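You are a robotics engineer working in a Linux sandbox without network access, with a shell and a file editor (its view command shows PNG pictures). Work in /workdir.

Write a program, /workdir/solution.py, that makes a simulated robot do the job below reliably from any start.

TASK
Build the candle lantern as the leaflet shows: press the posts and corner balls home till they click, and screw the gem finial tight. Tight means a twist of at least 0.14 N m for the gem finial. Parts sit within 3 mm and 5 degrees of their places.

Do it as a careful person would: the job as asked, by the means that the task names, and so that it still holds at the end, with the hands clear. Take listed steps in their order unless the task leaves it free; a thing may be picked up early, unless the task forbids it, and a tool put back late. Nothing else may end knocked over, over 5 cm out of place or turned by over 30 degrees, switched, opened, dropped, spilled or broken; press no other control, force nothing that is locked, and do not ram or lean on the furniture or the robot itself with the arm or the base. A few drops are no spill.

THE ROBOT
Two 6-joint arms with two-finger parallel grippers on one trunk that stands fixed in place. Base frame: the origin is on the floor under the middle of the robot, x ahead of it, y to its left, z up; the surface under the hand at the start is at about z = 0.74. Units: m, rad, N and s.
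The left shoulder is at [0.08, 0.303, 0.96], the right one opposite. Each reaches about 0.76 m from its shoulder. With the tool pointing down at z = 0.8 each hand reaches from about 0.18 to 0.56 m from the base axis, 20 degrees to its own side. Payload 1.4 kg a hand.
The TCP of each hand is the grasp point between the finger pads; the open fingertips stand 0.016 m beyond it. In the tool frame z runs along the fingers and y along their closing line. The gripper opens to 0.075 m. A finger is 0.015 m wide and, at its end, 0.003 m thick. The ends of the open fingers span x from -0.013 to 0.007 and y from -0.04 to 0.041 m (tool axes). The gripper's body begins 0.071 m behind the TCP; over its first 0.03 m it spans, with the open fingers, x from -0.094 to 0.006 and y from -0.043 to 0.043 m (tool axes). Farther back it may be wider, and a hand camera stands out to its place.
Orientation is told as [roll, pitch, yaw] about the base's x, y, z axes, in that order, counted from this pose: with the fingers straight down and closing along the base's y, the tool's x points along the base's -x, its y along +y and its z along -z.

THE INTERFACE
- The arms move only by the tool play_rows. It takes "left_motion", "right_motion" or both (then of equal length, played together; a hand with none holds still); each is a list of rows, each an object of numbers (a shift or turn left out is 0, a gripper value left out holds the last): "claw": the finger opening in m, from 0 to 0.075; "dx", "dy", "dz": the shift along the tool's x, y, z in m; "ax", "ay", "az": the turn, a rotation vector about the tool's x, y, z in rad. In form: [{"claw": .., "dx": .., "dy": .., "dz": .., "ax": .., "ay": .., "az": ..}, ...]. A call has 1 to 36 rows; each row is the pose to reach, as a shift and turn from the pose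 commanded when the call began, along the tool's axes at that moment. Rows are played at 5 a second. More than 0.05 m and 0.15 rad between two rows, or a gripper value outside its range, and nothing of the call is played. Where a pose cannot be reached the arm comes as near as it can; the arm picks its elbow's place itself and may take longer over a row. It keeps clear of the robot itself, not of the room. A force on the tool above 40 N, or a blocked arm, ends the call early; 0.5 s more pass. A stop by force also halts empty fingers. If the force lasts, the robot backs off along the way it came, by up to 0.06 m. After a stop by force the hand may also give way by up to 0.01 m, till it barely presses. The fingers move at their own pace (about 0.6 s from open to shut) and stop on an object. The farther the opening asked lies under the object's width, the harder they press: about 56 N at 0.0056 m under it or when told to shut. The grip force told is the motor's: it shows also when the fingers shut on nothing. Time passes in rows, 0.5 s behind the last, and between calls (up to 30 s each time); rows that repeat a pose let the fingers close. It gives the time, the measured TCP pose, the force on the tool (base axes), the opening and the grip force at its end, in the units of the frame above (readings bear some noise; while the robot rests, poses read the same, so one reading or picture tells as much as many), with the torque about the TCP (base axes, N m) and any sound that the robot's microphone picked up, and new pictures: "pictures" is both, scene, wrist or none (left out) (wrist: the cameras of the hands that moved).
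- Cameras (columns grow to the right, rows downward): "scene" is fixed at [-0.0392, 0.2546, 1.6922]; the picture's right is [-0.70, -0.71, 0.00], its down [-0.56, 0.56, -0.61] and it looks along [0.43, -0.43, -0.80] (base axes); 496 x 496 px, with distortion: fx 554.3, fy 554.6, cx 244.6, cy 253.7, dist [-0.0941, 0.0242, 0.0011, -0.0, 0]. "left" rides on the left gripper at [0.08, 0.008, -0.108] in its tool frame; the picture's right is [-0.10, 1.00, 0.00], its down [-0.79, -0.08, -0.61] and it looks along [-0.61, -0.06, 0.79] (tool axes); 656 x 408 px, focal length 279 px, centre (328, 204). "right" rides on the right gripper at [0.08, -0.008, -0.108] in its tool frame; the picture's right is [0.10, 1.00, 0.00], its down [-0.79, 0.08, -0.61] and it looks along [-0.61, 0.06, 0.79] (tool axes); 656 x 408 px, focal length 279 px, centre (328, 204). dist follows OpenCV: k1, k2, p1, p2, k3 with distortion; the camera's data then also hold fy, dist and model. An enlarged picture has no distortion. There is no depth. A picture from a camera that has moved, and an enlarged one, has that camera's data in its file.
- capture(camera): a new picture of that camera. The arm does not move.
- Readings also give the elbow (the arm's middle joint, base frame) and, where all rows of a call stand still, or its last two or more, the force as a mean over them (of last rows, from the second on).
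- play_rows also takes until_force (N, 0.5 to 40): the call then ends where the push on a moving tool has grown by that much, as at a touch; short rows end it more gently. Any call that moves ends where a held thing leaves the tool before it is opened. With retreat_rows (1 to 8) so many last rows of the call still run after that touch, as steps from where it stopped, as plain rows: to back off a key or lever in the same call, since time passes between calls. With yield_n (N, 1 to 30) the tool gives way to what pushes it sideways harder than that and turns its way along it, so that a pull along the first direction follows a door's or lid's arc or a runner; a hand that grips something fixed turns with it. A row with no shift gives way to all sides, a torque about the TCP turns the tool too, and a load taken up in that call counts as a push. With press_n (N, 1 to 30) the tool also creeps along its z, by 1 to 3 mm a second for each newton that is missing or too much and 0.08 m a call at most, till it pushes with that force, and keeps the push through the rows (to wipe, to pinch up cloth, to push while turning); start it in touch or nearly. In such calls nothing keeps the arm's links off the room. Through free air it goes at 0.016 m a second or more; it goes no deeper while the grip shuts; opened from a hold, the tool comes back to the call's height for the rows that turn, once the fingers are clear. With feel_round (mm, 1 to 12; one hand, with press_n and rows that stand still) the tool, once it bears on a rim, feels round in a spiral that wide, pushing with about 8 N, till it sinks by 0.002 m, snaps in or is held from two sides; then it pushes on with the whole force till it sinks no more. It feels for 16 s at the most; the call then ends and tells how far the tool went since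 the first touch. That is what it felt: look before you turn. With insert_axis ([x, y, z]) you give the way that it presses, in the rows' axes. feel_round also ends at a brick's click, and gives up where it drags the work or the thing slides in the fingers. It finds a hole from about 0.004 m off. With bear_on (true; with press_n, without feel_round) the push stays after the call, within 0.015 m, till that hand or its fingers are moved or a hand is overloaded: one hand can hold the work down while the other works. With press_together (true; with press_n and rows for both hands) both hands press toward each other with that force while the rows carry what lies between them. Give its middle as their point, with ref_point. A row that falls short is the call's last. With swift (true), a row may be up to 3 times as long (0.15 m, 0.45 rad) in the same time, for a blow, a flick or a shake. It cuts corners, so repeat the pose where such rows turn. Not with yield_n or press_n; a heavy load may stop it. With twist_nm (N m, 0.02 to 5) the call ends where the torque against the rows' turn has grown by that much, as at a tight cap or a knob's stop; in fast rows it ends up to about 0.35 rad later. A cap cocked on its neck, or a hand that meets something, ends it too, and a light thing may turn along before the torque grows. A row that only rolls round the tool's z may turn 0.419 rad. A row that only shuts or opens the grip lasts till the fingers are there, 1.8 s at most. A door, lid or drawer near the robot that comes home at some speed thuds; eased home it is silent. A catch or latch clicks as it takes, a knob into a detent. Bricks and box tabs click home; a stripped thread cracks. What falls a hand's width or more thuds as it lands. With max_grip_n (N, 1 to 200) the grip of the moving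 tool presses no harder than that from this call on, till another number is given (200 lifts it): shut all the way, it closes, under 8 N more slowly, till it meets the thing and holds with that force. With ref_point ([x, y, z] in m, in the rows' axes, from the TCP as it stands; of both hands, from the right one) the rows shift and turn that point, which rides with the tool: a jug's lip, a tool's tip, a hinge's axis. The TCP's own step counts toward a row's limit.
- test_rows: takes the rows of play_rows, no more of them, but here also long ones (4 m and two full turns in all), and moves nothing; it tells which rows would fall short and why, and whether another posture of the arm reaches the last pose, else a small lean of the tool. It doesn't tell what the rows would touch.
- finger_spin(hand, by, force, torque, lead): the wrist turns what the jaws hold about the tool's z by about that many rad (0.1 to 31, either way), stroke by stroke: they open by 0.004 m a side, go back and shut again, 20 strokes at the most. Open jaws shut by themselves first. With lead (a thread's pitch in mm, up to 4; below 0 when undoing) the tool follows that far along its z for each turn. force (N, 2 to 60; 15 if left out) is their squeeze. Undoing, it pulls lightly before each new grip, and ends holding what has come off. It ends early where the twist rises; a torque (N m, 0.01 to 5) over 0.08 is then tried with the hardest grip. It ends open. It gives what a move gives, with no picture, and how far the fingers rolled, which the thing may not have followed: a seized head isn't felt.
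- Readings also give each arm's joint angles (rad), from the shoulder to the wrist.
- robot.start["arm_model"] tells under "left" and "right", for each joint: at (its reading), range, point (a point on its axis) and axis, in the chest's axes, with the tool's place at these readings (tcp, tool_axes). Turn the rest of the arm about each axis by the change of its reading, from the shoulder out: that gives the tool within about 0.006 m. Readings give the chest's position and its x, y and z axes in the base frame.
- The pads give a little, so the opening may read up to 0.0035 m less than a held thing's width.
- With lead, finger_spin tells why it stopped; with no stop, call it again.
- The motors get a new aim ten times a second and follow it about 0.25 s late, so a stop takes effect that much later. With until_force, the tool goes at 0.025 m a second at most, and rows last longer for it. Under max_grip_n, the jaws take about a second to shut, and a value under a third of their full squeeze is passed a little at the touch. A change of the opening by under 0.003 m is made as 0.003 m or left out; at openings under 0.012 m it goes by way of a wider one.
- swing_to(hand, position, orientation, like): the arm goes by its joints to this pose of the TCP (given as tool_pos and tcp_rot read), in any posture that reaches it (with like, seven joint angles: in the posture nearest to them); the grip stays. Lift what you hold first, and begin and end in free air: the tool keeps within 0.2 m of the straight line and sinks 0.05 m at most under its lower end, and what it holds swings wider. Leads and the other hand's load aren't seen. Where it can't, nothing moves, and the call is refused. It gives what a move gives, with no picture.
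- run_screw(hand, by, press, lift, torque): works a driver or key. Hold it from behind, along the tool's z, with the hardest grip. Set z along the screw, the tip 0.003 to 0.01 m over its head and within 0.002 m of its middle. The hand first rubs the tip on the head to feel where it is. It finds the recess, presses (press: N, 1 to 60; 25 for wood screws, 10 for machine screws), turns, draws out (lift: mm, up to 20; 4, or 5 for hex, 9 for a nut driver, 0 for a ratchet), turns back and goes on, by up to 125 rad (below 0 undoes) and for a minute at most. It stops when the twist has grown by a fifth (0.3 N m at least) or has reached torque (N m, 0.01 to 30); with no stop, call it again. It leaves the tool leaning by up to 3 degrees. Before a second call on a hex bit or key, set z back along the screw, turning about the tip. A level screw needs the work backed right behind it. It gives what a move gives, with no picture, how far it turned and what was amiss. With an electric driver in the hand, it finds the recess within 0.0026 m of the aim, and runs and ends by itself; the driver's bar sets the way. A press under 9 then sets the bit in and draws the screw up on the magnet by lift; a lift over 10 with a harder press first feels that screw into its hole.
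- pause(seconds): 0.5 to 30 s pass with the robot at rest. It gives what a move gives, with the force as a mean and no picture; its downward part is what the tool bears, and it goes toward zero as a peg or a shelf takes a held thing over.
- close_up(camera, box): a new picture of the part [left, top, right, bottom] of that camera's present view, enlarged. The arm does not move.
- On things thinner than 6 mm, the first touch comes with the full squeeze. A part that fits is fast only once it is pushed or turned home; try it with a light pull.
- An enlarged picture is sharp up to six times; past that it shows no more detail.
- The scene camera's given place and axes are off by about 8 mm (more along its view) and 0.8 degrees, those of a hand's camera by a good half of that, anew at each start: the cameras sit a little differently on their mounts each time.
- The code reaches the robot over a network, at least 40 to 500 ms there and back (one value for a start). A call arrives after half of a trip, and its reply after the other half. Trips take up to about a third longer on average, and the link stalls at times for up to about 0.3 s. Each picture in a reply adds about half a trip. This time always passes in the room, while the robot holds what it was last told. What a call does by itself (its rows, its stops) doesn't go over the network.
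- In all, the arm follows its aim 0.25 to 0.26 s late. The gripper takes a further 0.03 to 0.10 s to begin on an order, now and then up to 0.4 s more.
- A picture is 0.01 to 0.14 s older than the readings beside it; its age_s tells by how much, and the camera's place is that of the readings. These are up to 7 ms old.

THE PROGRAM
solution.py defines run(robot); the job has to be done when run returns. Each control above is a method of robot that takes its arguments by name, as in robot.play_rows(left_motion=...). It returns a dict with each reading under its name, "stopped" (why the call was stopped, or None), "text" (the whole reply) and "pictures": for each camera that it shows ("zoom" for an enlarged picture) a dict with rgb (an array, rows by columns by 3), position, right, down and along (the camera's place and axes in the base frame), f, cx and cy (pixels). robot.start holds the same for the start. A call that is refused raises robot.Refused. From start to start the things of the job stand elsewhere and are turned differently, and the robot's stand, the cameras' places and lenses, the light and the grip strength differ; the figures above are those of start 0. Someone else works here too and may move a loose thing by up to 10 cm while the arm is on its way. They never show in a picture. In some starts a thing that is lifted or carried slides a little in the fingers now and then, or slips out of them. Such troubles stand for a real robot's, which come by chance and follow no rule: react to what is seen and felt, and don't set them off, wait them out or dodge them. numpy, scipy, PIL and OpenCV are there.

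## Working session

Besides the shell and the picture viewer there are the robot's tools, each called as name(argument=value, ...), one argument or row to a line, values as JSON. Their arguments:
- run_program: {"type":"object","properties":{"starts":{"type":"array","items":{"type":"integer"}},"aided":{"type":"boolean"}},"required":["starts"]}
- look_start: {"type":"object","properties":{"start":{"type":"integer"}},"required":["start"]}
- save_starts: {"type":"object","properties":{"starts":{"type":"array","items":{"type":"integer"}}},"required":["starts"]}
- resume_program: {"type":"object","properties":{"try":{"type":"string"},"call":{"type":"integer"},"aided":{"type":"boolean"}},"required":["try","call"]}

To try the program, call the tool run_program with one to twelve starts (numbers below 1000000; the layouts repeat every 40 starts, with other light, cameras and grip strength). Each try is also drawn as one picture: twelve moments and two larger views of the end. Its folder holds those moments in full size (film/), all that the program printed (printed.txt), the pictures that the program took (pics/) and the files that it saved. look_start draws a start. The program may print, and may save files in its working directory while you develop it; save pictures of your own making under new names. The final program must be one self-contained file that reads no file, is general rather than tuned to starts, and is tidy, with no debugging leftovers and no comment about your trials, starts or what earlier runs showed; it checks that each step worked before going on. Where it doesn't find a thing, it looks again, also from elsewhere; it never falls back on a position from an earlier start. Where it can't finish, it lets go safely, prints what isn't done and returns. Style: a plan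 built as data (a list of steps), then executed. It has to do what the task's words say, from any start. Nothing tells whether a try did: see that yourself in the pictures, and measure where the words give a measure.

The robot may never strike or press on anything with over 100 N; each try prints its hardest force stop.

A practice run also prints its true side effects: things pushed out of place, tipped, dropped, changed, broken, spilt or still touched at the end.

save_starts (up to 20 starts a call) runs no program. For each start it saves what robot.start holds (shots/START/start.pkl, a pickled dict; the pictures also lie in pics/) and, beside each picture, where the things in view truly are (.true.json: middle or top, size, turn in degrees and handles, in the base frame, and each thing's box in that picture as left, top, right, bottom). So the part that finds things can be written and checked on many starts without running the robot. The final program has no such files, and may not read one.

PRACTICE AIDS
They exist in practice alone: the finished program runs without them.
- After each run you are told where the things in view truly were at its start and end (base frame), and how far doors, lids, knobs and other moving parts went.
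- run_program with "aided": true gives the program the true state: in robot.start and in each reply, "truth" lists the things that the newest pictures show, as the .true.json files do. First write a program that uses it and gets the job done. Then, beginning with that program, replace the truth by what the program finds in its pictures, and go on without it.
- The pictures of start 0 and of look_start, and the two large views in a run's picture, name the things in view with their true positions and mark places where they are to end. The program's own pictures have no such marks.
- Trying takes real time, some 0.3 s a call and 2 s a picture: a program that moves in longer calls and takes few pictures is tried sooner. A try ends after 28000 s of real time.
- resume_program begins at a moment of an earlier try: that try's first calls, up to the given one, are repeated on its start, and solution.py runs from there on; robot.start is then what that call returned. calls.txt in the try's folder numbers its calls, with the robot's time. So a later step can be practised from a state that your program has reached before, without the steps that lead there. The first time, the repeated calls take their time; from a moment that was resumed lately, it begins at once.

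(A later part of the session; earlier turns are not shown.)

```bash
cd /workdir; ls runs/047_start133 | head -30; cat dev/lg.sh; W=150 dev/lg.sh 47 133 740 1000 'grep -v "^ *[0-9]* *look"' | head -150
```

```text
calls.txt
ck0005.pkl
ck0091.pkl
ck0113.pkl
ck0149.pkl
ck0179.pkl
ck0217.pkl
ck0254.pkl
ck0322.pkl
ck0404.pkl
ck0521.pkl
ck0621.pkl
ck0904.pkl
ck1009.pkl
ck1067.pkl
ck1115.pkl
ck1153.pkl
ck1188.pkl
ck1251.pkl
ck1284.pkl
ck1320.pkl
ck1524.pkl
film
film.png
log.txt
o
pics
printed.txt
solution.py
#!/bin/bash
# lg.sh RUN START [from] [to] [grep -v pattern]
f=/workdir/runs/$(printf %03d $1)_start$2/log.txt; [ -f $f ] || f=$(ls /workdir/runs/$(printf %03d $1)_*/log.txt | head -1)
awk -v a=${3:-0} -v b=${4:-99999} '{if(substr($1,1,1)=="["){n=substr($1,2)+0} if(n>=a&&n<=b)print}' $f | sed -E 's/^\[([0-9]+) [0-9]+ [0-9]+s\]/\1/; s/ +/ /g; s/play_rows/pl/; s/measure/m/' | grep -Ev "${5:-^$}" | cut -c1-${W:-170}
740 m l post 4 True sup 0.74 seen 0.53 surp 0 moved [ 0.1 -0.1 -0. -0. -0. 0. ] z3.4
741 m l pane 2 True sup 0.64 seen 0.84 surp 6 moved [-1.6 -0.4 -0.7 -0.1 0.7 -0.5] z3.5
741 ALIGN [-0.94 -0.44 7.51 -0.46 -0.04 0.28] doubt 0.33
742 pl r 4 [ 0.95 -0.57 1.75 -0.17 -0.02 0.53] F[2. 2. 1.] T[-0.06 0.1 -0.02] w1.9 
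743 pl r 4 [ 0.13 -0.68 -0.12 0.3 -0.03 0.23] F[1. 0. 1.] T[0. 0.07 0.07] w1.9 
744 m r pane 2 True sup 0.78 seen 0.53 surp 2 moved [ 0.6 0.1 -0.1 0. -0.3 0.3] z1.7
745 m r plinth None sup 0.00 seen 0.00 surp -1 moved [-0. -0. 0. -0. 0. -0.] z1.9
746 m r post 4 None sup 0.00 seen 0.00 surp -1 moved [ 0. 0. 0. -0. -0. 0.] z4.5
747 m r post 2 True sup 0.76 seen 0.35 surp 2 moved [-0.6 0.5 0. 0.1 0. -0.1] z4.1
748 m l plinth None sup 0.92 seen 0.06 surp -1 moved [ 0. -0. 0. 0. 0. -0.] z3.0
749 m l post 1 True sup 0.81 seen 0.57 surp 0 moved [ 0.1 0. 0.1 -0. -0. 0. ] z3.2
750 m l post 3 True sup 0.75 seen 0.45 surp 0 moved [ 0. 0. 0. 0. 0. -0.] z3.8
751 m l post 2 True sup 0.76 seen 0.48 surp 0 moved [ 0. 0. -0. -0. 0. 0.] z3.9
752 m l post 4 True sup 0.75 seen 0.53 surp 0 moved [ 0.1 -0. -0. -0. -0. -0. ] z3.4
753 m l pane 2 True sup 0.67 seen 0.85 surp 5 moved [-1.1 -0.3 -0.5 0. 0.4 -0.4] z3.5
753 ALIGN [-0.54 -0.6 9.2 0.05 0.26 0.07] doubt 0.33
754 pl r 4 [13.43 0.27 13.11 0.08 -0.19 0.03] F[-4. -0. 6.] T[0.03 0.19 0. ] w1.9 
755 pl r 13 [-12.24 -0.45 -3.5 -0.01 -1.99 0.21] F[-1. -2. -1.] T[ 0.03 -0.06 0.03] w1.9 
756 pl r 13 [ 1.84 -0.08 0.62 0.11 0.26 0.05] F[-2. -1. 0.] T[0.02 0. 0.02] w1.9 
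756 DOWN [ 9.94 2.03 100.12 0.51 -2.18 -0.33]
757 m r pane 2 True sup 0.77 seen 0.53 surp 2 moved [ 0.6 0.1 -0.1 -0. -0.3 0.3] z1.7
758 m r plinth None sup 0.00 seen 0.00 surp -1 moved [ 0. 0. 0. -0. -0. -0.] z1.8
759 m r post 4 None sup 0.00 seen 0.00 surp -1 moved [-0. 0. 0. 0. -0. 0.] z4.5
760 m r post 2 True sup 0.74 seen 0.34 surp 2 moved [ 0.7 1.6 1. 0.1 -0.1 0.2] z4.1
761 m l plinth None sup 0.86 seen 0.07 surp -1 moved [-0. -0. 0. 0. 0. -0.] z3.0
762 m l post 1 True sup 0.77 seen 0.63 surp 1 moved [ 1. 1. 0.1 -0.1 0. 0.9] z3.2
763 m l post 3 True sup 0.75 seen 0.40 surp 0 moved [ 0.3 -0.6 0. 0. -0. 0.4] z3.8
764 m l post 2 True sup 0.69 seen 0.38 surp 0 moved [ 0. -0. -0. -0. 0. 0.] z3.9
765 m l post 4 True sup 0.72 seen 0.52 surp 0 moved [ 0. -0. -0. -0. -0. -0.] z3.4
766 m l pane 2 True sup 0.63 seen 0.81 surp 7 moved [ 1.1 -0. 0.7 0.2 -0.1 -0.4] z3.6
767 pl r 3 [ -7.43 2. -10.07 -0.95 1.96 -1.06] F[-1. 0. -4.] T[ 0.05 -0.08 0.01] w1.9 
768 m r pane 2 True sup 0.81 seen 0.52 surp 2 moved [ 0.5 0.1 -0.1 0. -0.3 0.3] z1.7
769 m r plinth None sup 0.00 seen 0.00 surp -1 moved [-0. 0. 0. 0. -0. 0.] z1.9
770 m r post 4 None sup 0.00 seen 0.00 surp -1 moved [ 0. 0. 0. -0. 0. 0.] z4.5
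771 m r post 2 True sup 0.81 seen 0.36 surp 4 moved [-1.2 -1.5 -0.8 0. 0.1 -0.3] z4.0
772 m l plinth None sup 0.91 seen 0.06 surp -1 moved [ 0. -0. 0. 0. 0. -0.] z3.0
773 m l post 1 True sup 0.78 seen 0.64 surp 0 moved [-0. 0.1 0.1 -0. -0. -0. ] z3.2
774 m l post 3 True sup 0.76 seen 0.45 surp 0 moved [-0. -0. 0. -0. 0. -0.] z3.8
775 m l post 2 True sup 0.70 seen 0.44 surp 0 moved [ 0. -0. -0. -0. 0. 0.] z3.9
776 m l post 4 True sup 0.75 seen 0.54 surp 0 moved [ 0. -0. -0. -0. -0. -0.] z3.4
777 m l pane 2 True sup 0.66 seen 0.84 surp 5 moved [-1.5 -0.4 -0.3 -0. 0.6 -0.4] z3.5
777 ALIGN [-1.26 0.73 10.23 0.15 0.27 -0.21] doubt 0.34
778 pl r 3 [ 2.86 -1.19 3.9 0. -0.24 -0.2 ] F[0. 1. 2.] T[ 0.02 0.08 -0.02] w1.9 
779 pl r 4 [ 0.32 0.34 -0.32 0.21 0.26 0.02] F[3. 1. 3.] T[-0.03 0.14 0.03] w1.9 
780 pl r 4 [ 0.6 -1.05 -0.63 0.33 0.14 0.19] F[4. 0. 2.] T[-0.01 0.08 0.03] w1.9 
781 pl r 4 [-0.01 0.4 -0.01 -0.38 -0.1 0.11] F[-1. 0. 1.] T[-0.01 0.09 0.02] w1.9 
782 m r pane 2 True sup 0.78 seen 0.53 surp 2 moved [ 0.5 0. -0.1 -0. -0.3 0.3] z1.7
783 m r plinth None sup 0.00 seen 0.00 surp -1 moved [-0. -0. 0. 0. 0. -0.] z1.9
784 m r post 4 None sup 0.00 seen 0.00 surp -1 moved [ 0. 0. 0. -0. 0. 0.] z4.5
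785 m r post 2 True sup 0.76 seen 0.37 surp 2 moved [-0.4 -0.4 0.1 0.1 0. -0.2] z4.0
786 m l plinth None sup 0.92 seen 0.06 surp -1 moved [0. 0. 0. 0. 0. 0.] z3.0
787 m l post 1 True sup 0.79 seen 0.64 surp 0 moved [-0. 0.1 0.1 -0. -0. -0. ] z3.2
788 m l post 3 True sup 0.77 seen 0.43 surp 0 moved [-0. 0. 0. -0. -0. 0.] z3.8
789 m l post 2 True sup 0.71 seen 0.44 surp 0 moved [ 0. -0. -0. -0. 0. 0.] z3.9
790 m l post 4 True sup 0.73 seen 0.51 surp 1 moved [-0. -0. 0.1 -0. 0. -0.1] z3.4
791 m l pane 2 True sup 0.66 seen 0.85 surp 5 moved [-0.9 -0.3 -0.6 -0. 0.3 -0.4] z3.5
791 ALIGN [-1.51 -1.17 7.66 -0.1 0.43 -0.08] doubt 0.33
792 pl r 4 [ 0.91 0.45 1.85 -0.14 -0.36 0.03] F[0. 0. 1.] T[0.02 0.04 0. ] w1.9 
793 m r pane 2 True sup 0.80 seen 0.53 surp 2 moved [ 0.5 0.1 -0.1 0. -0.2 0.3] z1.7
794 m r plinth None sup 0.00 seen 0.00 surp -1 moved [ 0. 0. 0. -0. -0. 0.] z1.8
795 m r post 4 None sup 0.00 seen 0.00 surp -1 moved [-0. 0. 0. 0. -0. -0.] z4.5
796 m r post 2 True sup 0.75 seen 0.37 surp 2 moved [-0.5 0.6 0. 0.1 0. -0. ] z4.0
797 m l plinth None sup 0.92 seen 0.06 surp -1 moved [ 0. 0. -0. 0. 0. -0.] z3.0
798 m l post 1 True sup 0.77 seen 0.64 surp 0 moved [ 0.1 0.1 0. -0. -0. -0. ] z3.2
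799 m l post 3 True sup 0.76 seen 0.45 surp 0 moved [-0. 0. 0. -0. 0. -0.] z3.8
800 m l post 2 True sup 0.70 seen 0.41 surp 0 moved [ 0.1 0. -0. -0. 0. 0. ] z3.9
801 m l post 4 True sup 0.74 seen 0.51 surp 0 moved [ 0.1 -0. -0. -0. -0. 0. ] z3.4
802 m l pane 2 True sup 0.65 seen 0.85 surp 4 moved [-0.5 -0.3 -0. -0. 0.2 -0.4] z3.5
802 ALIGN [ 0.3 -0.25 6.16 0.09 -0.21 -0.08] doubt 0.32
803 pl r 4 [11.43 -0.15 10.72 -0.04 0.19 -0.01] F[0. 0. 6.] T[-0.08 0.15 0.03] w1.9 
804 pl r 13 [-11.27 0.66 -4.2 -0.07 -2.2 -0.03] F[-0. 0. 2.] T[ 0. -0.02 0.01] w1.9 
805 pl r 13 [ 1.34 -0.57 0.17 0.1 -0.02 0.05] F[-4. -1. 2.] T[-0.02 0.06 0. ] w1.9 
805 DOWN [ 10.24 2.51 100.93 0.61 -2.83 0.01]
806 m r pane 2 True sup 0.79 seen 0.53 surp 2 moved [ 0.5 0.1 -0.1 0. -0.2 0.3] z1.7
807 m r plinth None sup 0.00 seen 0.00 surp -1 moved [ 0. -0. 0. 0. 0. 0.] z1.8
808 m r post 4 None sup 0.00 seen 0.00 surp -1 moved [ 0. 0. -0. 0. 0. 0.] z4.5
809 m r post 2 True sup 0.79 seen 0.37 surp 11 moved [ 3.4 1.3 3.1 0.2 -0.3 -0. ] z4.1
810 m l plinth None sup 0.73 seen 0.07 surp -1 moved [ 0. 0. 0. 0. 0. -0.] z3.0
811 m l post 1 True sup 0.75 seen 0.62 surp 9 moved [ 1.7 -0.3 0.4 -0.5 3.3 0.3] z3.2
812 m l post 3 True sup 0.69 seen 0.46 surp 19 moved [-0.2 -4.4 1.7 -0.2 3.2 0.2] z3.7
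813 m l post 2 True sup 0.62 seen 0.39 surp 7 moved [ 0.2 2.1 -0. -1. 3. 0.6] z4.0
814 m l post 4 True sup 0.69 seen 0.45 surp 16 moved [-1.1 -4.8 1.2 -0.4 3.2 -1.6] z3.4
815 m l pane 2 True sup 0.58 seen 0.83 surp 9 moved [ 2.9 0. 2.9 0. -0.3 -1.4] z3.6
816 pl r 3 [ -6.48 -7.76 -11.14 -1.36 2.29 -1.09] F[-1. 1. -3.] T[-0.01 -0.08 -0.07] w1.9 
817 m r pane 2 True sup 0.79 seen 0.54 surp 10 moved [ 0.4 0.4 -0.1 0.2 -0.3 1.2] z1.7
818 m r plinth None sup 0.00 seen 0.00 surp -1 moved [ 0. 0. 0. 0. -0. -0.] z1.9
819 m r post 4 None sup 0.00 seen 0.00 surp -1 moved [ 0. -0. 0. -0. -0. -0.] z4.5
820 m r post 2 True sup 0.79 seen 0.29 surp 18 moved [-4.6 6. 3. -1.4 -2.9 -0.8] z3.6
821 m l plinth None sup 0.67 seen 0.09 surp -1 moved [ 0. -0. -0. -0. 0. 0.] z2.9
822 m l post 1 True sup 0.74 seen 0.77 surp 14 moved [ 4.9 3.5 -0. -1.6 -3.6 0.2] z3.2
823 m l post 3 True sup 0.76 seen 0.45 surp 12 moved [ 0.1 0.8 -0.4 -2. -3.6 0.9] z3.6
824 m l post 2 True sup 0.74 seen 0.45 surp 21 moved [ 0.5 -3.3 2. 0.2 -0.4 0.6] z4.0
825 m l post 4 True sup 0.74 seen 0.54 surp 13 moved [-0.1 -0.9 0.8 -2. -3.6 1.8] z3.4
826 m l pane 2 True sup 0.66 seen 0.84 surp 2 moved [-0.5 -0.5 -0.6 0. 0.3 -0.4] z3.6
826 ALIGN [ 1.14 -7.89 5.21 0.35 0.42 0.02] doubt 1.65
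827 pl r 5 [ 0.26 8.39 -0.55 0.37 -0.3 -0.18] F[-0. -1. 1.] T[0.02 0.04 0.02] w1.9 
828 pl r 3 [ 5.03 0.95 2.58 0.54 0.29 -0.01] F[0. 0. 2.] T[-0.02 0.05 0.03] w1.9 
829 pl r 4 [ 0.73 -0.54 -0.84 -0.03 0.46 0.1 ] F[-1. 1. 3.] T[-0.05 0.13 -0.07] w1.9 
830 m r pane 2 True sup 0.80 seen 0.54 surp 2 moved [ 0.5 0.1 -0.1 0. -0.3 0.3] z1.7
831 m r plinth None sup 0.00 seen 0.00 surp -1 moved [-0. 0. 0. -0. 0. 0.] z1.9
832 m r post 4 None sup 0.00 seen 0.00 surp -1 moved [ 0. 0. 0. -0. -0. 0.] z4.5
833 m r post 2 True sup 0.75 seen 0.33 surp 6 moved [-2. -1.1 -0.2 0. 0. -1.8] z3.7
834 m l plinth None sup 0.87 seen 0.06 surp -1 moved [ 0. -0. -0. -0. 0. -0.] z3.0
835 m l post 3 True sup 0.74 seen 0.46 surp 1 moved [ 0.1 0.2 -0.1 0.2 -0. 0.4] z3.8
836 m l post 1 True sup 0.78 seen 0.65 surp 2 moved [-0.5 1.2 -0.2 -0.1 -0. 0.2] z3.3
837 m l post 2 True sup 0.72 seen 0.43 surp 3 moved [ 0.6 0.2 0.3 -0. -0. 0.2] z4.0
838 m l post 4 True sup 0.75 seen 0.53 surp 1 moved [-0. 0. 0.4 -0.4 -0. 0. ] z3.4
839 m l pane 2 True sup 0.65 seen 0.84 surp 15 moved [-2.7 -0.5 -1.8 0. 0.7 -0.4] z3.5
839 ALIGN [-1.06 -0.79 6.29 0.09 0.43 0.99] doubt 0.58
840 pl r 4 [ 0.62 1.07 0.7 0.76 -0.37 0.55] F[0. 0. 3.] T[-0.03 0.22 -0.03] w1.9 
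841 m r pane 2 True sup 0.76 seen 0.53 surp 2 moved [ 0.5 -0.1 -0.1 -0.1 -0.2 0.3] z1.7
842 m r plinth None sup 0.00 seen 0.00 surp -1 moved [-0. 0. 0. -0. -0. 0.] z1.9
843 m r post 4 None sup 0.00 seen 0.00 surp -1 moved [ 0. 0. -0. 0. -0. -0.] z4.5
844 m r post 2 True sup 0.74 seen 0.33 surp 3 moved [-0.4 0.3 0.4 0.1 -0. -0.3] z3.8
845 m l plinth None sup 0.88 seen 0.06 surp -1 moved [-0. 0. -0. -0. -0. 0.] z3.0
846 m l post 1 True sup 0.79 seen 0.64 surp 1 moved [ 0.2 0.1 0.1 -0. -0. 0. ] z3.3
847 m l post 3 True sup 0.76 seen 0.45 surp 0 moved [ 0.1 -0. -0.1 0.1 -0. 0. ] z3.8
848 m l post 2 True sup 0.73 seen 0.43 surp 2 moved [ 0.2 0.1 0.2 -0. 0. 0.1] z4.0
849 m l post 4 True sup 0.76 seen 0.51 surp 0 moved [ 0. 0. 0.2 -0.2 -0. 0. ] z3.4
850 m l pane 2 True sup 0.65 seen 0.83 surp 3 moved [-0.5 -0.4 -0.1 0. 0.2 -0.4] z3.5
850 ALIGN [ 0.03 -0.63 5.92 0. -0.09 0.17] doubt 0.57
851 pl r 3 [10.95 0.17 10.56 0.08 0.05 0.15] F[ 1. -1. 1.] T[0. 0.03 0. ] w1.9 
851 DOWN [ 2.98 -1.62 91.71 -0.29 -1.15 -0.29]
852 m r pane 2 True sup 0.76 seen 0.53 surp 1 moved [ 0.2 -0. -0.1 -0. -0.1 0.2] z1.7
853 m r plinth None sup 0.00 seen 0.00 surp -1 moved [-0. 0. 0. -0. -0. 0.] z1.9
854 m r post 4 None sup 0.00 seen 0.00 surp -1 moved [ 0. 0. 0. 0. -0. -0.] z4.5
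855 m r post 2 True sup 0.75 seen 0.32 surp 3 moved [-0.3 1.3 0.4 0.1 -0.1 0. ] z3.3
856 m l plinth None sup 0.87 seen 0.06 surp -1 moved [ 0. 0. 0. -0. -0. -0.] z3.0
857 m l post 1 True sup 0.78 seen 0.63 surp 1 moved [-0.1 -0. 0. -0. -0. -0. ] z3.3
858 m l post 3 True sup 0.74 seen 0.45 surp 0 moved [-0.1 0. -0.1 0. -0. -0. ] z3.8
859 m l post 2 True sup 0.69 seen 0.37 surp 5 moved [ 0.2 0. 0.2 -0. -0.1 0.3] z4.0
860 m l post 4 True sup 0.76 seen 0.52 surp 3 moved [-0.4 0. 0.1 -0.1 -0. -0.1] z3.4
861 m l pane 2 True sup 0.64 seen 0.78 surp 4 moved [ 0.2 -0.2 -0.1 0.1 -0. -0.5] z3.6
862 pl r 5 [15.16 0.87 16. -0.2 0.06 -0.12] F[ 1. -1. 2.] T[-0.07 0.04 0.03] w1.9 
863 pl r 3 [ 6.15 -0.59 5.95 0.1 0.02 0.08] F[-2. -1. -0.] T[-0.06 -0.04 0. ] w1.9 
863 DOWN [ 3.42 -3.42 59.33 -0.97 -0.89 -0.74]
864 m r pane 2 True sup 0.60 seen 0.34 surp 1 moved [ 0.2 0. -0.1 0. -0.1 0.3] z1.7
865 m r plinth None sup 0.70 seen 0.01 surp -1 moved [-0. 0. 0. 0. -0. -0.] z1.9
866 m r post 4 True sup 0.74 seen 0.29 surp 8 moved [-3.6 2.4 -2.3 2.3 0.4 -0.5] z4.5
867 m r post 2 True sup 0.70 seen 0.24 surp 5 moved [-1.5 1.7 -0.3 2.4 0.2 0.3] z2.5
868 m l plinth None sup 0.88 seen 0.06 surp -1 moved [0. 0. 0. 0. 0. 0.] z2.9
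869 m l post 1 True sup 0.77 seen 0.64 surp 14 moved [-0.2 -0. 0.2 0.5 0. 0.9] z3.3
870 m l post 3 True sup 0.76 seen 0.43 surp 16 moved [ 0.3 -1.4 -0.1 0.5 0.2 0.7] z3.9
871 m l post 2 True sup 0.59 seen 0.37 surp 7 moved [-2.3 5. -1.2 -0.3 0.4 1.4] z3.9
872 m l post 4 True sup 0.72 seen 0.55 surp 8 moved [ 0.2 2.9 -0.9 -0.2 0.3 -2.1] z3.4
873 m l pane 2 True sup 0.55 seen 0.70 surp 16 moved [-1.6 -0.4 -2.2 -0.1 0.4 -0.4] z3.7
874 pl r 6 [17.87 6.3 16.27 -1.14 0.15 -0.33] F[ 1. -2. 3.] T[-0.09 -0.02 -0.04] w1.9 
875 pl r 5 [11.64 -0.88 11.46 0.14 -0.06 0.07] F[2. 0. 1.] T[-0.06 0.06 -0.19] w1.9 
875 DOWN [ 5.24 -9.79 21.13 -1.49 -1.04 -2.04]
876 m r pane 2 None sup 0.57 seen 0.17 surp -1 moved [ 0. 0. -0. 0. -0. 0.] z1.7
```

View /workdir/runs/047_start133/film.png

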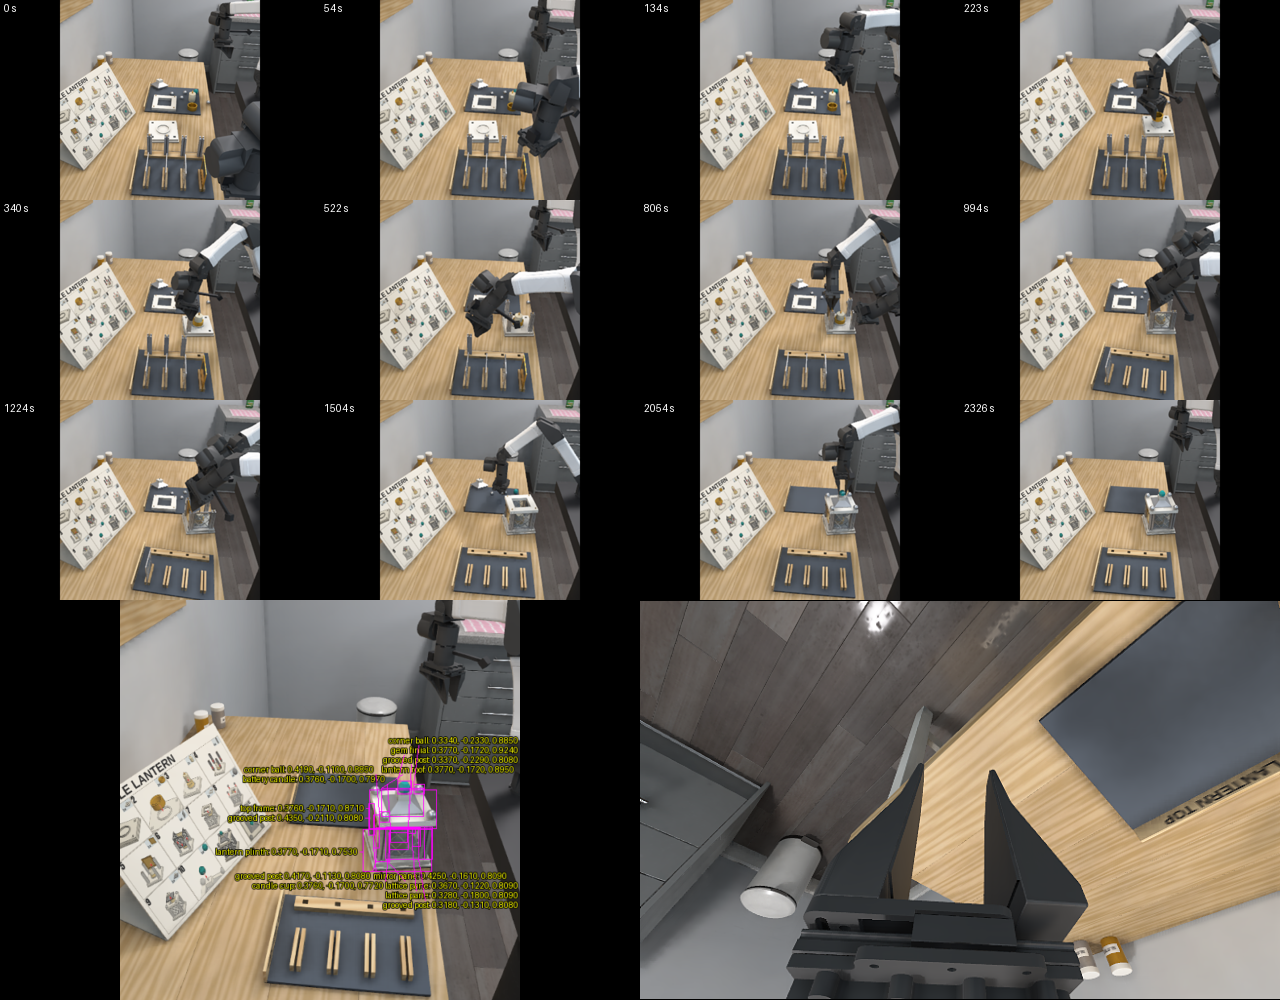

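```bash
cd /workdir && W=150 dev/lg.sh 47 133 875 912; W=150 dev/lg.sh 47 133 621 740 ' m [lr] (post|plinth)' | cut -c1-130
```

```text
875 pl r 5 [11.64 -0.88 11.46 0.14 -0.06 0.07] F[2. 0. 1.] T[-0.06 0.06 -0.19] w1.9 
875 DOWN [ 5.24 -9.79 21.13 -1.49 -1.04 -2.04]
876 m r pane 2 None sup 0.57 seen 0.17 surp -1 moved [ 0. 0. -0. 0. -0. 0.] z1.7
877 m r plinth None sup 0.44 seen 0.04 surp -1 moved [ 0. 0. 0. -0. 0. -0.] z1.9
878 m r post 4 True sup 0.75 seen 0.43 surp 3 moved [-1.3 -1.2 -0.9 0.2 0.1 -0.1] z2.1
879 m r post 2 None sup 0.70 seen 0.11 surp -1 moved [ 0. 0. 0. -0. -0. 0.] z2.2
880 m l plinth None sup 0.93 seen 0.05 surp -1 moved [ 0. -0. -0. 0. 0. -0.] z2.9
881 m l post 1 True sup 0.78 seen 0.57 surp 3 moved [ 1. -3.7 0.1 1.5 0.2 -0.4] z3.2
882 m l post 3 True sup 0.76 seen 0.39 surp 8 moved [ 0.4 -2.2 -0. 0.4 0.1 1. ] z4.0
883 m l post 2 True sup 0.66 seen 0.32 surp 6 moved [-0. 0.3 -1. -0.2 0. 0.2] z3.9
884 m l post 4 True sup 0.75 seen 0.44 surp 2 moved [-1.4 3.2 -0.4 -0.4 0.1 -0.5] z3.4
885 m l pane 2 True sup 0.53 seen 0.42 surp 9 moved [ 0.4 1.1 -1.2 0.1 -0.1 -0.1] z3.7
886 pl r 5 [16.86 -4.12 14.02 0.32 0.33 0.53] F[ 4. 1. -2.] T[ 0. 0.05 -0.18] w1.9 
887 pl r 13 [-4.72 -5.58 0.49 2.03 -1.36 0.22] F[-0. 0. 3.] T[-0.09 0.36 0.01] w1.9 
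888 pl r 13 [ 1.47 -0.46 0.25 0.47 -0.23 0.13] F[0. 2. 5.] T[-0.08 0.32 -0.09] w1.9 
888 DOWN [ 9.67 -7.98 1.31 -1.15 -2.62 -2.52]
889 m r pane 2 True sup 0.83 seen 0.28 surp 11 moved [-0. 1.2 3.3 1.1 0.2 4.6] z1.7
890 m r plinth None sup 0.70 seen 0.09 surp -1 moved [ 0. -0. -0. 0. 0. -0.] z1.8
891 m r post 4 True sup 0.79 seen 0.36 surp 1 moved [ 0.1 -0.7 -0.2 0.2 -0. -0. ] z1.6
892 m r post 2 None sup 0.00 seen 0.00 surp -1 moved [-0. -0. -0. -0. -0. -0.] z2.1
893 m l plinth None sup 0.90 seen 0.05 surp -1 moved [-0. 0. 0. 0. -0. 0.] z2.9
894 m l post 1 True sup 0.80 seen 0.57 surp 4 moved [-0.4 -1.3 0.2 0. -0. 0.4] z3.2
895 m l post 3 True sup 0.75 seen 0.43 surp 9 moved [ 0.2 -0.9 0.1 0.3 0.1 0.3] z3.9
896 m l post 2 True sup 0.63 seen 0.40 surp 5 moved [ 0.6 0.5 -0.2 0.1 -0.1 0.1] z3.9
897 m l post 4 True sup 0.82 seen 0.39 surp 1 moved [-0. 0.1 -0.2 -0. 0.1 0.1] z3.4
898 m l pane 2 True sup 0.57 seen 0.30 surp 18 moved [-0.8 -1.4 -4. -0.1 0.1 -2.3] z3.7
898 IN [ 8.41 -6.88 0.27 -0.27 -2.63 -0.97]
899 pl r 2 [0. 0. 0. 0. 0. 0.] F[-0. -0. 3.] T[-0.02 0.03 0. ] w9.9 
900 pl r 9 [-30.58 0.95 -62.77 0.4 -0.81 0.17] F[ 1. -1. -2.] T[ 0.04 -0.12 0.04] w9.9 
901 m r plinth None sup 0.00 seen 0.00 surp -1 moved [ 0. -0. 0. -0. -0. 0.] z1.9
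902 m r pane 2 True sup 0.64 seen 0.28 surp 1 moved [-0.7 1.2 -0.2 -0.3 -0.1 -0.5] z2.6
903 m l plinth None sup 0.91 seen 0.06 surp -1 moved [-0. -0. -0. -0. -0. 0.] z2.9
904 m l pane 2 True sup 0.70 seen 0.47 surp 19 moved [ 7.9 -5.8 0.6 -1.1 -0.6 -3.1] z3.6
904 SEATED [True, True] [ 0.34 -0.15 0.38 -1.41 -0.7 -2.38]
904 CHECKPOINT front lattice pane
905 pl r 13 [ 43.02 -291.38 -185.86 22.34 43.01 55.81] F[-2. 2. -1.] T[-0.06 0. -0.03] w9.9 
906 FETCH pane 3 left cost 6.2 tilt 48 [-8.2 0. 78.53] slant -5
907 pl l 10 [ 82.84 244.44 82.68 30.02 -12.67 32.06] F[-0. -0. 1.] T[0.07 0.05 0.02] w16.0 
908 m l rack True sup 0.74 seen 0.54 surp 14 moved [-19. -4.9 -0. 0.1 -0.1 -5.7] z1.5
909 m l pane 3 True sup 0.57 seen 0.72 surp 1 moved [-0.4 0.3 -0.3 0.2 2.1 0. ] z2.1
910 m l left True sup 0.84 seen 1.00 surp 0 moved [-0. -0. 0. 0. 0. 0.] z2.6
911 pl l 1 [ 3.81 -0.08 -2.44 0.16 -0.2 -0.47] F[4. 0. 0.] T[0.02 0.05 0. ] w16.0 
911 TROUBLE front lattice pane : the pane 3 lies otherwise than it seemed
912 FETCH pane 3 left cost 9.4 tilt 37 [-8.86 0. 79.68] slant -10
621 m r pane 1 True sup 0.56 seen 0.39 surp 8 moved [0.8 2. 0.3 0. 0.3 0.6] z2.9
621 SEATED [True, True] [ 0.14 0.25 0.19 -0.01 0.29 0.69]
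621 CHECKPOINT right lattice pane
622 pl l 25 [ -27.99 667.89 -122.89 -19.07 45.68 -43.89] F[ 0. -2. -0.] T[0.07 0.02 0.04] w9.9 
623 FETCH pane 2 right cost 12.0 tilt 49 [-5.8 0. 88.53] slant 10
624 pl r 16 [-183.83 228.6 344.84 -33.15 3.79 -13.34] F[-4. -4. -1.] T[ 0.02 -0.06 0.08] w16.0 
625 m r rack True sup 0.86 seen 0.32 surp 2 moved [-1.3 0.3 0.2 -0.1 0. 0.1] z1.0
626 m r pane 2 True sup 0.57 seen 0.68 surp 3 moved [ 0.7 1.8 -0.1 0. -2.2 -0. ] z2.3
627 m r right True sup 0.86 seen 1.00 surp 0 moved [ 0. -0. 0. -0. 0. -0.] z2.6
628 pl r 3 [ 3.05 2.96 17.03 1.39 0.53 -0.74] F[-3. -2. 1.] T[-0.07 0.04 0.03] w16.0 
629 m r pane 2 True sup 0.58 seen 0.65 surp 1 moved [-0.3 0.4 -0.7 -0. 0.2 -0. ] z2.2
630 m r right True sup 0.85 seen 1.00 surp 0 moved [ 0. -0. 0. -0. -0. -0.] z2.6
631 pl r 8 [ 2.45 -1.24 56.27 -0.22 -0.1 0.06] F[-6. -5. 0.] T[ 0.09 -0.01 0.02] w16.0 
632 pl r 1 [-0.41 -0.31 -1.84 -0.06 -0.04 0.02] F[-4. -2. 0.] T[ 0.06 -0.06 0. ] w16.0 
633 pl r 2 [0. 0. 0. 0. 0. 0.] {'max_grip_n': 10} F[2. 1. 1.] T[-0.1 0.04 0.19] w5.4 
634 pl r 6 [-26.67 -3.53 -22.94 -1.04 0.12 0.31] F[-1. -1. -1.] T[0.04 0.01 0.06] w2.6 
635 pl r 2 [0. 0. 0. 0. 0. 0.] F[ 1. 1. -1.] T[0.03 0.03 0.02] w1.9 
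636 m r pane 2 True sup 0.80 seen 0.54 surp 0 moved [ 0.1 1.7 -0.5 1.2 -0.1 0.1] z1.7
637 m r pane 2 True sup 0.79 seen 0.54 surp 0 moved [ 0. 0.4 -0.2 0.2 -0. -0. ] z1.7
637 PLACE costs [ 2.27 1000001.55]
639 pl r 15 [ 180.26 99.94 -372.41 55.68 6.12 57.55] F[ 4. -0. 2.] T[-0.01 0. 0.1 ] w1.9 
639 LOOKOUTS 482 [3.45 3.91 3.95 4.33]
641 pl l 20 [ 280.08 -480.38 36.28 27.28 -31.4 90.62] F[ 2. -1. 1.] T[ 0.02 -0.03 0.09] w9.9 
643 m r pane 2 True sup 0.80 seen 0.53 surp 17 moved [ 3.2 2.6 0.5 0.6 -1.8 2.7] z1.7
652 m l pane 2 True sup 0.73 seen 0.85 surp 12 moved [-6.1 -1.2 -0.3 -0.2 1.8 -0.8] z3.3
652 ALIGN [-2.66 5.05 18.91 0.61 -0.68 1.73] doubt 0.38
653 pl r 4 [ 7.69 -6.31 11.34 1.81 0.85 1. ] F[1. 1. 2.] T[-0.01 0.1 -0.01] w1.9 
654 pl r 4 [-0.6 1.13 0.58 -0.24 0.49 -0.19] F[-0. 0. 2.] T[-0.04 0.08 -0.05] w1.9 
655 pl r 4 [ 0.53 1.08 -0.56 -0.27 0.02 -0.11] F[ 2. -0. 2.] T[0. 0.04 0.01] w1.9 
656 m r pane 2 True sup 0.77 seen 0.53 surp 4 moved [ 0.7 0.1 -0.2 -0.1 -0.3 0.4] z1.7
665 m l pane 2 True sup 0.68 seen 0.84 surp 9 moved [-0.8 -0.2 -0.3 0.2 0.4 -0.7] z3.4
665 ALIGN [-0.01 -1.07 7.09 -0.02 0.02 -0.44] doubt 0.34
666 pl r 4 [ 1.33 0.66 0.95 -0.4 -0.01 -0.28] F[0. 2. 1.] T[-0.03 0.04 -0.02] w1.9 
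667 pl r 4 [-0.49 0.34 0.55 0.3 -0.13 -0.11] F[-2. -1. -2.] T[ 0.08 -0.11 0. ] w1.9 
668 pl r 4 [ 0.35 -0.4 -0.36 0.22 0.14 -0.01] F[-0. -1. 2.] T[-0.04 0.06 0. ] w1.9 
669 pl r 4 [ 0.08 -0.58 -0.08 0.08 -0.04 -0.04] F[3. 2. 2.] T[ 0. 0.13 -0.07] w1.9 
670 m r pane 2 True sup 0.76 seen 0.52 surp 4 moved [ 0.6 -0. -0.1 -0.1 -0.3 0.4] z1.7
679 m l pane 2 True sup 0.69 seen 0.84 surp 6 moved [-0.5 -0.3 0.1 0.1 0.3 -0.6] z3.4
679 ALIGN [ 0.47 -0.33 6.12 -0.05 -0.02 -0.1 ] doubt 0.33
680 pl r 4 [12.29 0.66 10.27 -0.23 0.09 -0.11] F[-1. -1. 8.] T[-0.03 0.06 -0.02] w1.9 
681 pl r 13 [-11.15 0.72 -4.05 0.09 -1.92 0.19] F[-1. 1. -4.] T[ 0.02 -0.15 -0.06] w1.9 
682 pl r 13 [ 1.97 -1.51 0.52 0.55 0.08 -0.21] F[-4. 0. -2.] T[ 0.03 -0.13 -0.06] w1.9 
682 DOWN [ 8.85 -0.43 99.43 -0.26 -2.57 -0.34]
683 m r pane 2 True sup 0.77 seen 0.53 surp 4 moved [ 0.7 0.1 -0.1 -0. -0.3 0.4] z1.7
692 m l pane 2 True sup 0.65 seen 0.81 surp 18 moved [ 1.8 -0.4 1.7 0.1 -0.2 -0.5] z3.4
693 pl r 3 [-10.2 -0.25 -7.85 -2.27 1.93 -1.6 ] F[-2. -1. -3.] T[ 0.02 -0.09 -0.03] w1.9 
694 m r pane 2 True sup 0.78 seen 0.53 surp 2 moved [ 0.5 0.2 -0.1 0.1 -0.2 0.3] z1.7
703 m l pane 2 True sup 0.66 seen 0.84 surp 7 moved [-1.6 -0.3 -0.8 -0. 0.7 -0.5] z3.4
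703 ALIGN [-2.86 -0.52 9.29 -0.58 0.35 0.16] doubt 0.34
704 pl r 4 [ 1.34 -1.27 3.85 -0.2 -0.38 0.54] F[0. 1. 1.] T[-0.06 0.04 -0.03] w1.9 
705 pl r 4 [ 0.91 0.38 -0.92 0.15 0.07 -0.04] F[2. 0. 2.] T[-0.01 0.07 0.03] w1.9 
706 pl r 4 [ 0.26 -0.5 -0.24 0.28 -0.17 0.09] F[2. 1. 2.] T[0.01 0.02 0. ] w1.9 
707 pl r 4 [-0.72 -0.1 0.74 -0.08 -0.18 -0.14] F[-0. -0. 1.] T[-0.01 0.07 0.01] w1.9 
708 m r pane 2 True sup 0.77 seen 0.53 surp 3 moved [ 0.7 0.1 -0.2 0. -0.4 0.4] z1.7
717 m l pane 2 True sup 0.67 seen 0.85 surp 6 moved [-1.2 -0.3 -0.5 0.1 0.5 -0.5] z3.4
717 ALIGN [-0.05 -0.78 8.81 0.09 -0.11 -0.28] doubt 0.33
718 pl r 4 [13.32 0.38 12.69 -0.23 0.17 -0.21] F[-2. -1. 6.] T[-0.01 0.13 0.01] w1.9 
719 pl r 13 [-11.75 0.15 -4.04 0.09 -2.18 -0.02] F[ 0. -0. 1.] T[-0.02 0.04 0.01] w1.9 
720 pl r 13 [ 2.26 -0.79 0.89 0.15 0.15 -0.23] F[-3. -1. -1.] T[-0.03 -0.04 -0.01] w1.9 
720 DOWN [ 9.88 -0.2 99.54 -0.13 -2.8 0.13]
721 m r pane 2 True sup 0.78 seen 0.53 surp 3 moved [ 0.7 0. -0.1 -0. -0.3 0.3] z1.7
730 m l pane 2 True sup 0.63 seen 0.81 surp 14 moved [ 1.4 -0.3 1.5 0.1 -0.2 -0.5] z3.5
731 pl r 3 [-9.43 0.07 -8.66 -1.68 2.17 -1.17] F[ 0. 1. -2.] T[ 0.02 -0.05 -0.05] w1.9 
732 m r pane 2 True sup 0.81 seen 0.52 surp 2 moved [ 0.5 0.1 -0.1 0. -0.3 0.3] z1.7
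```

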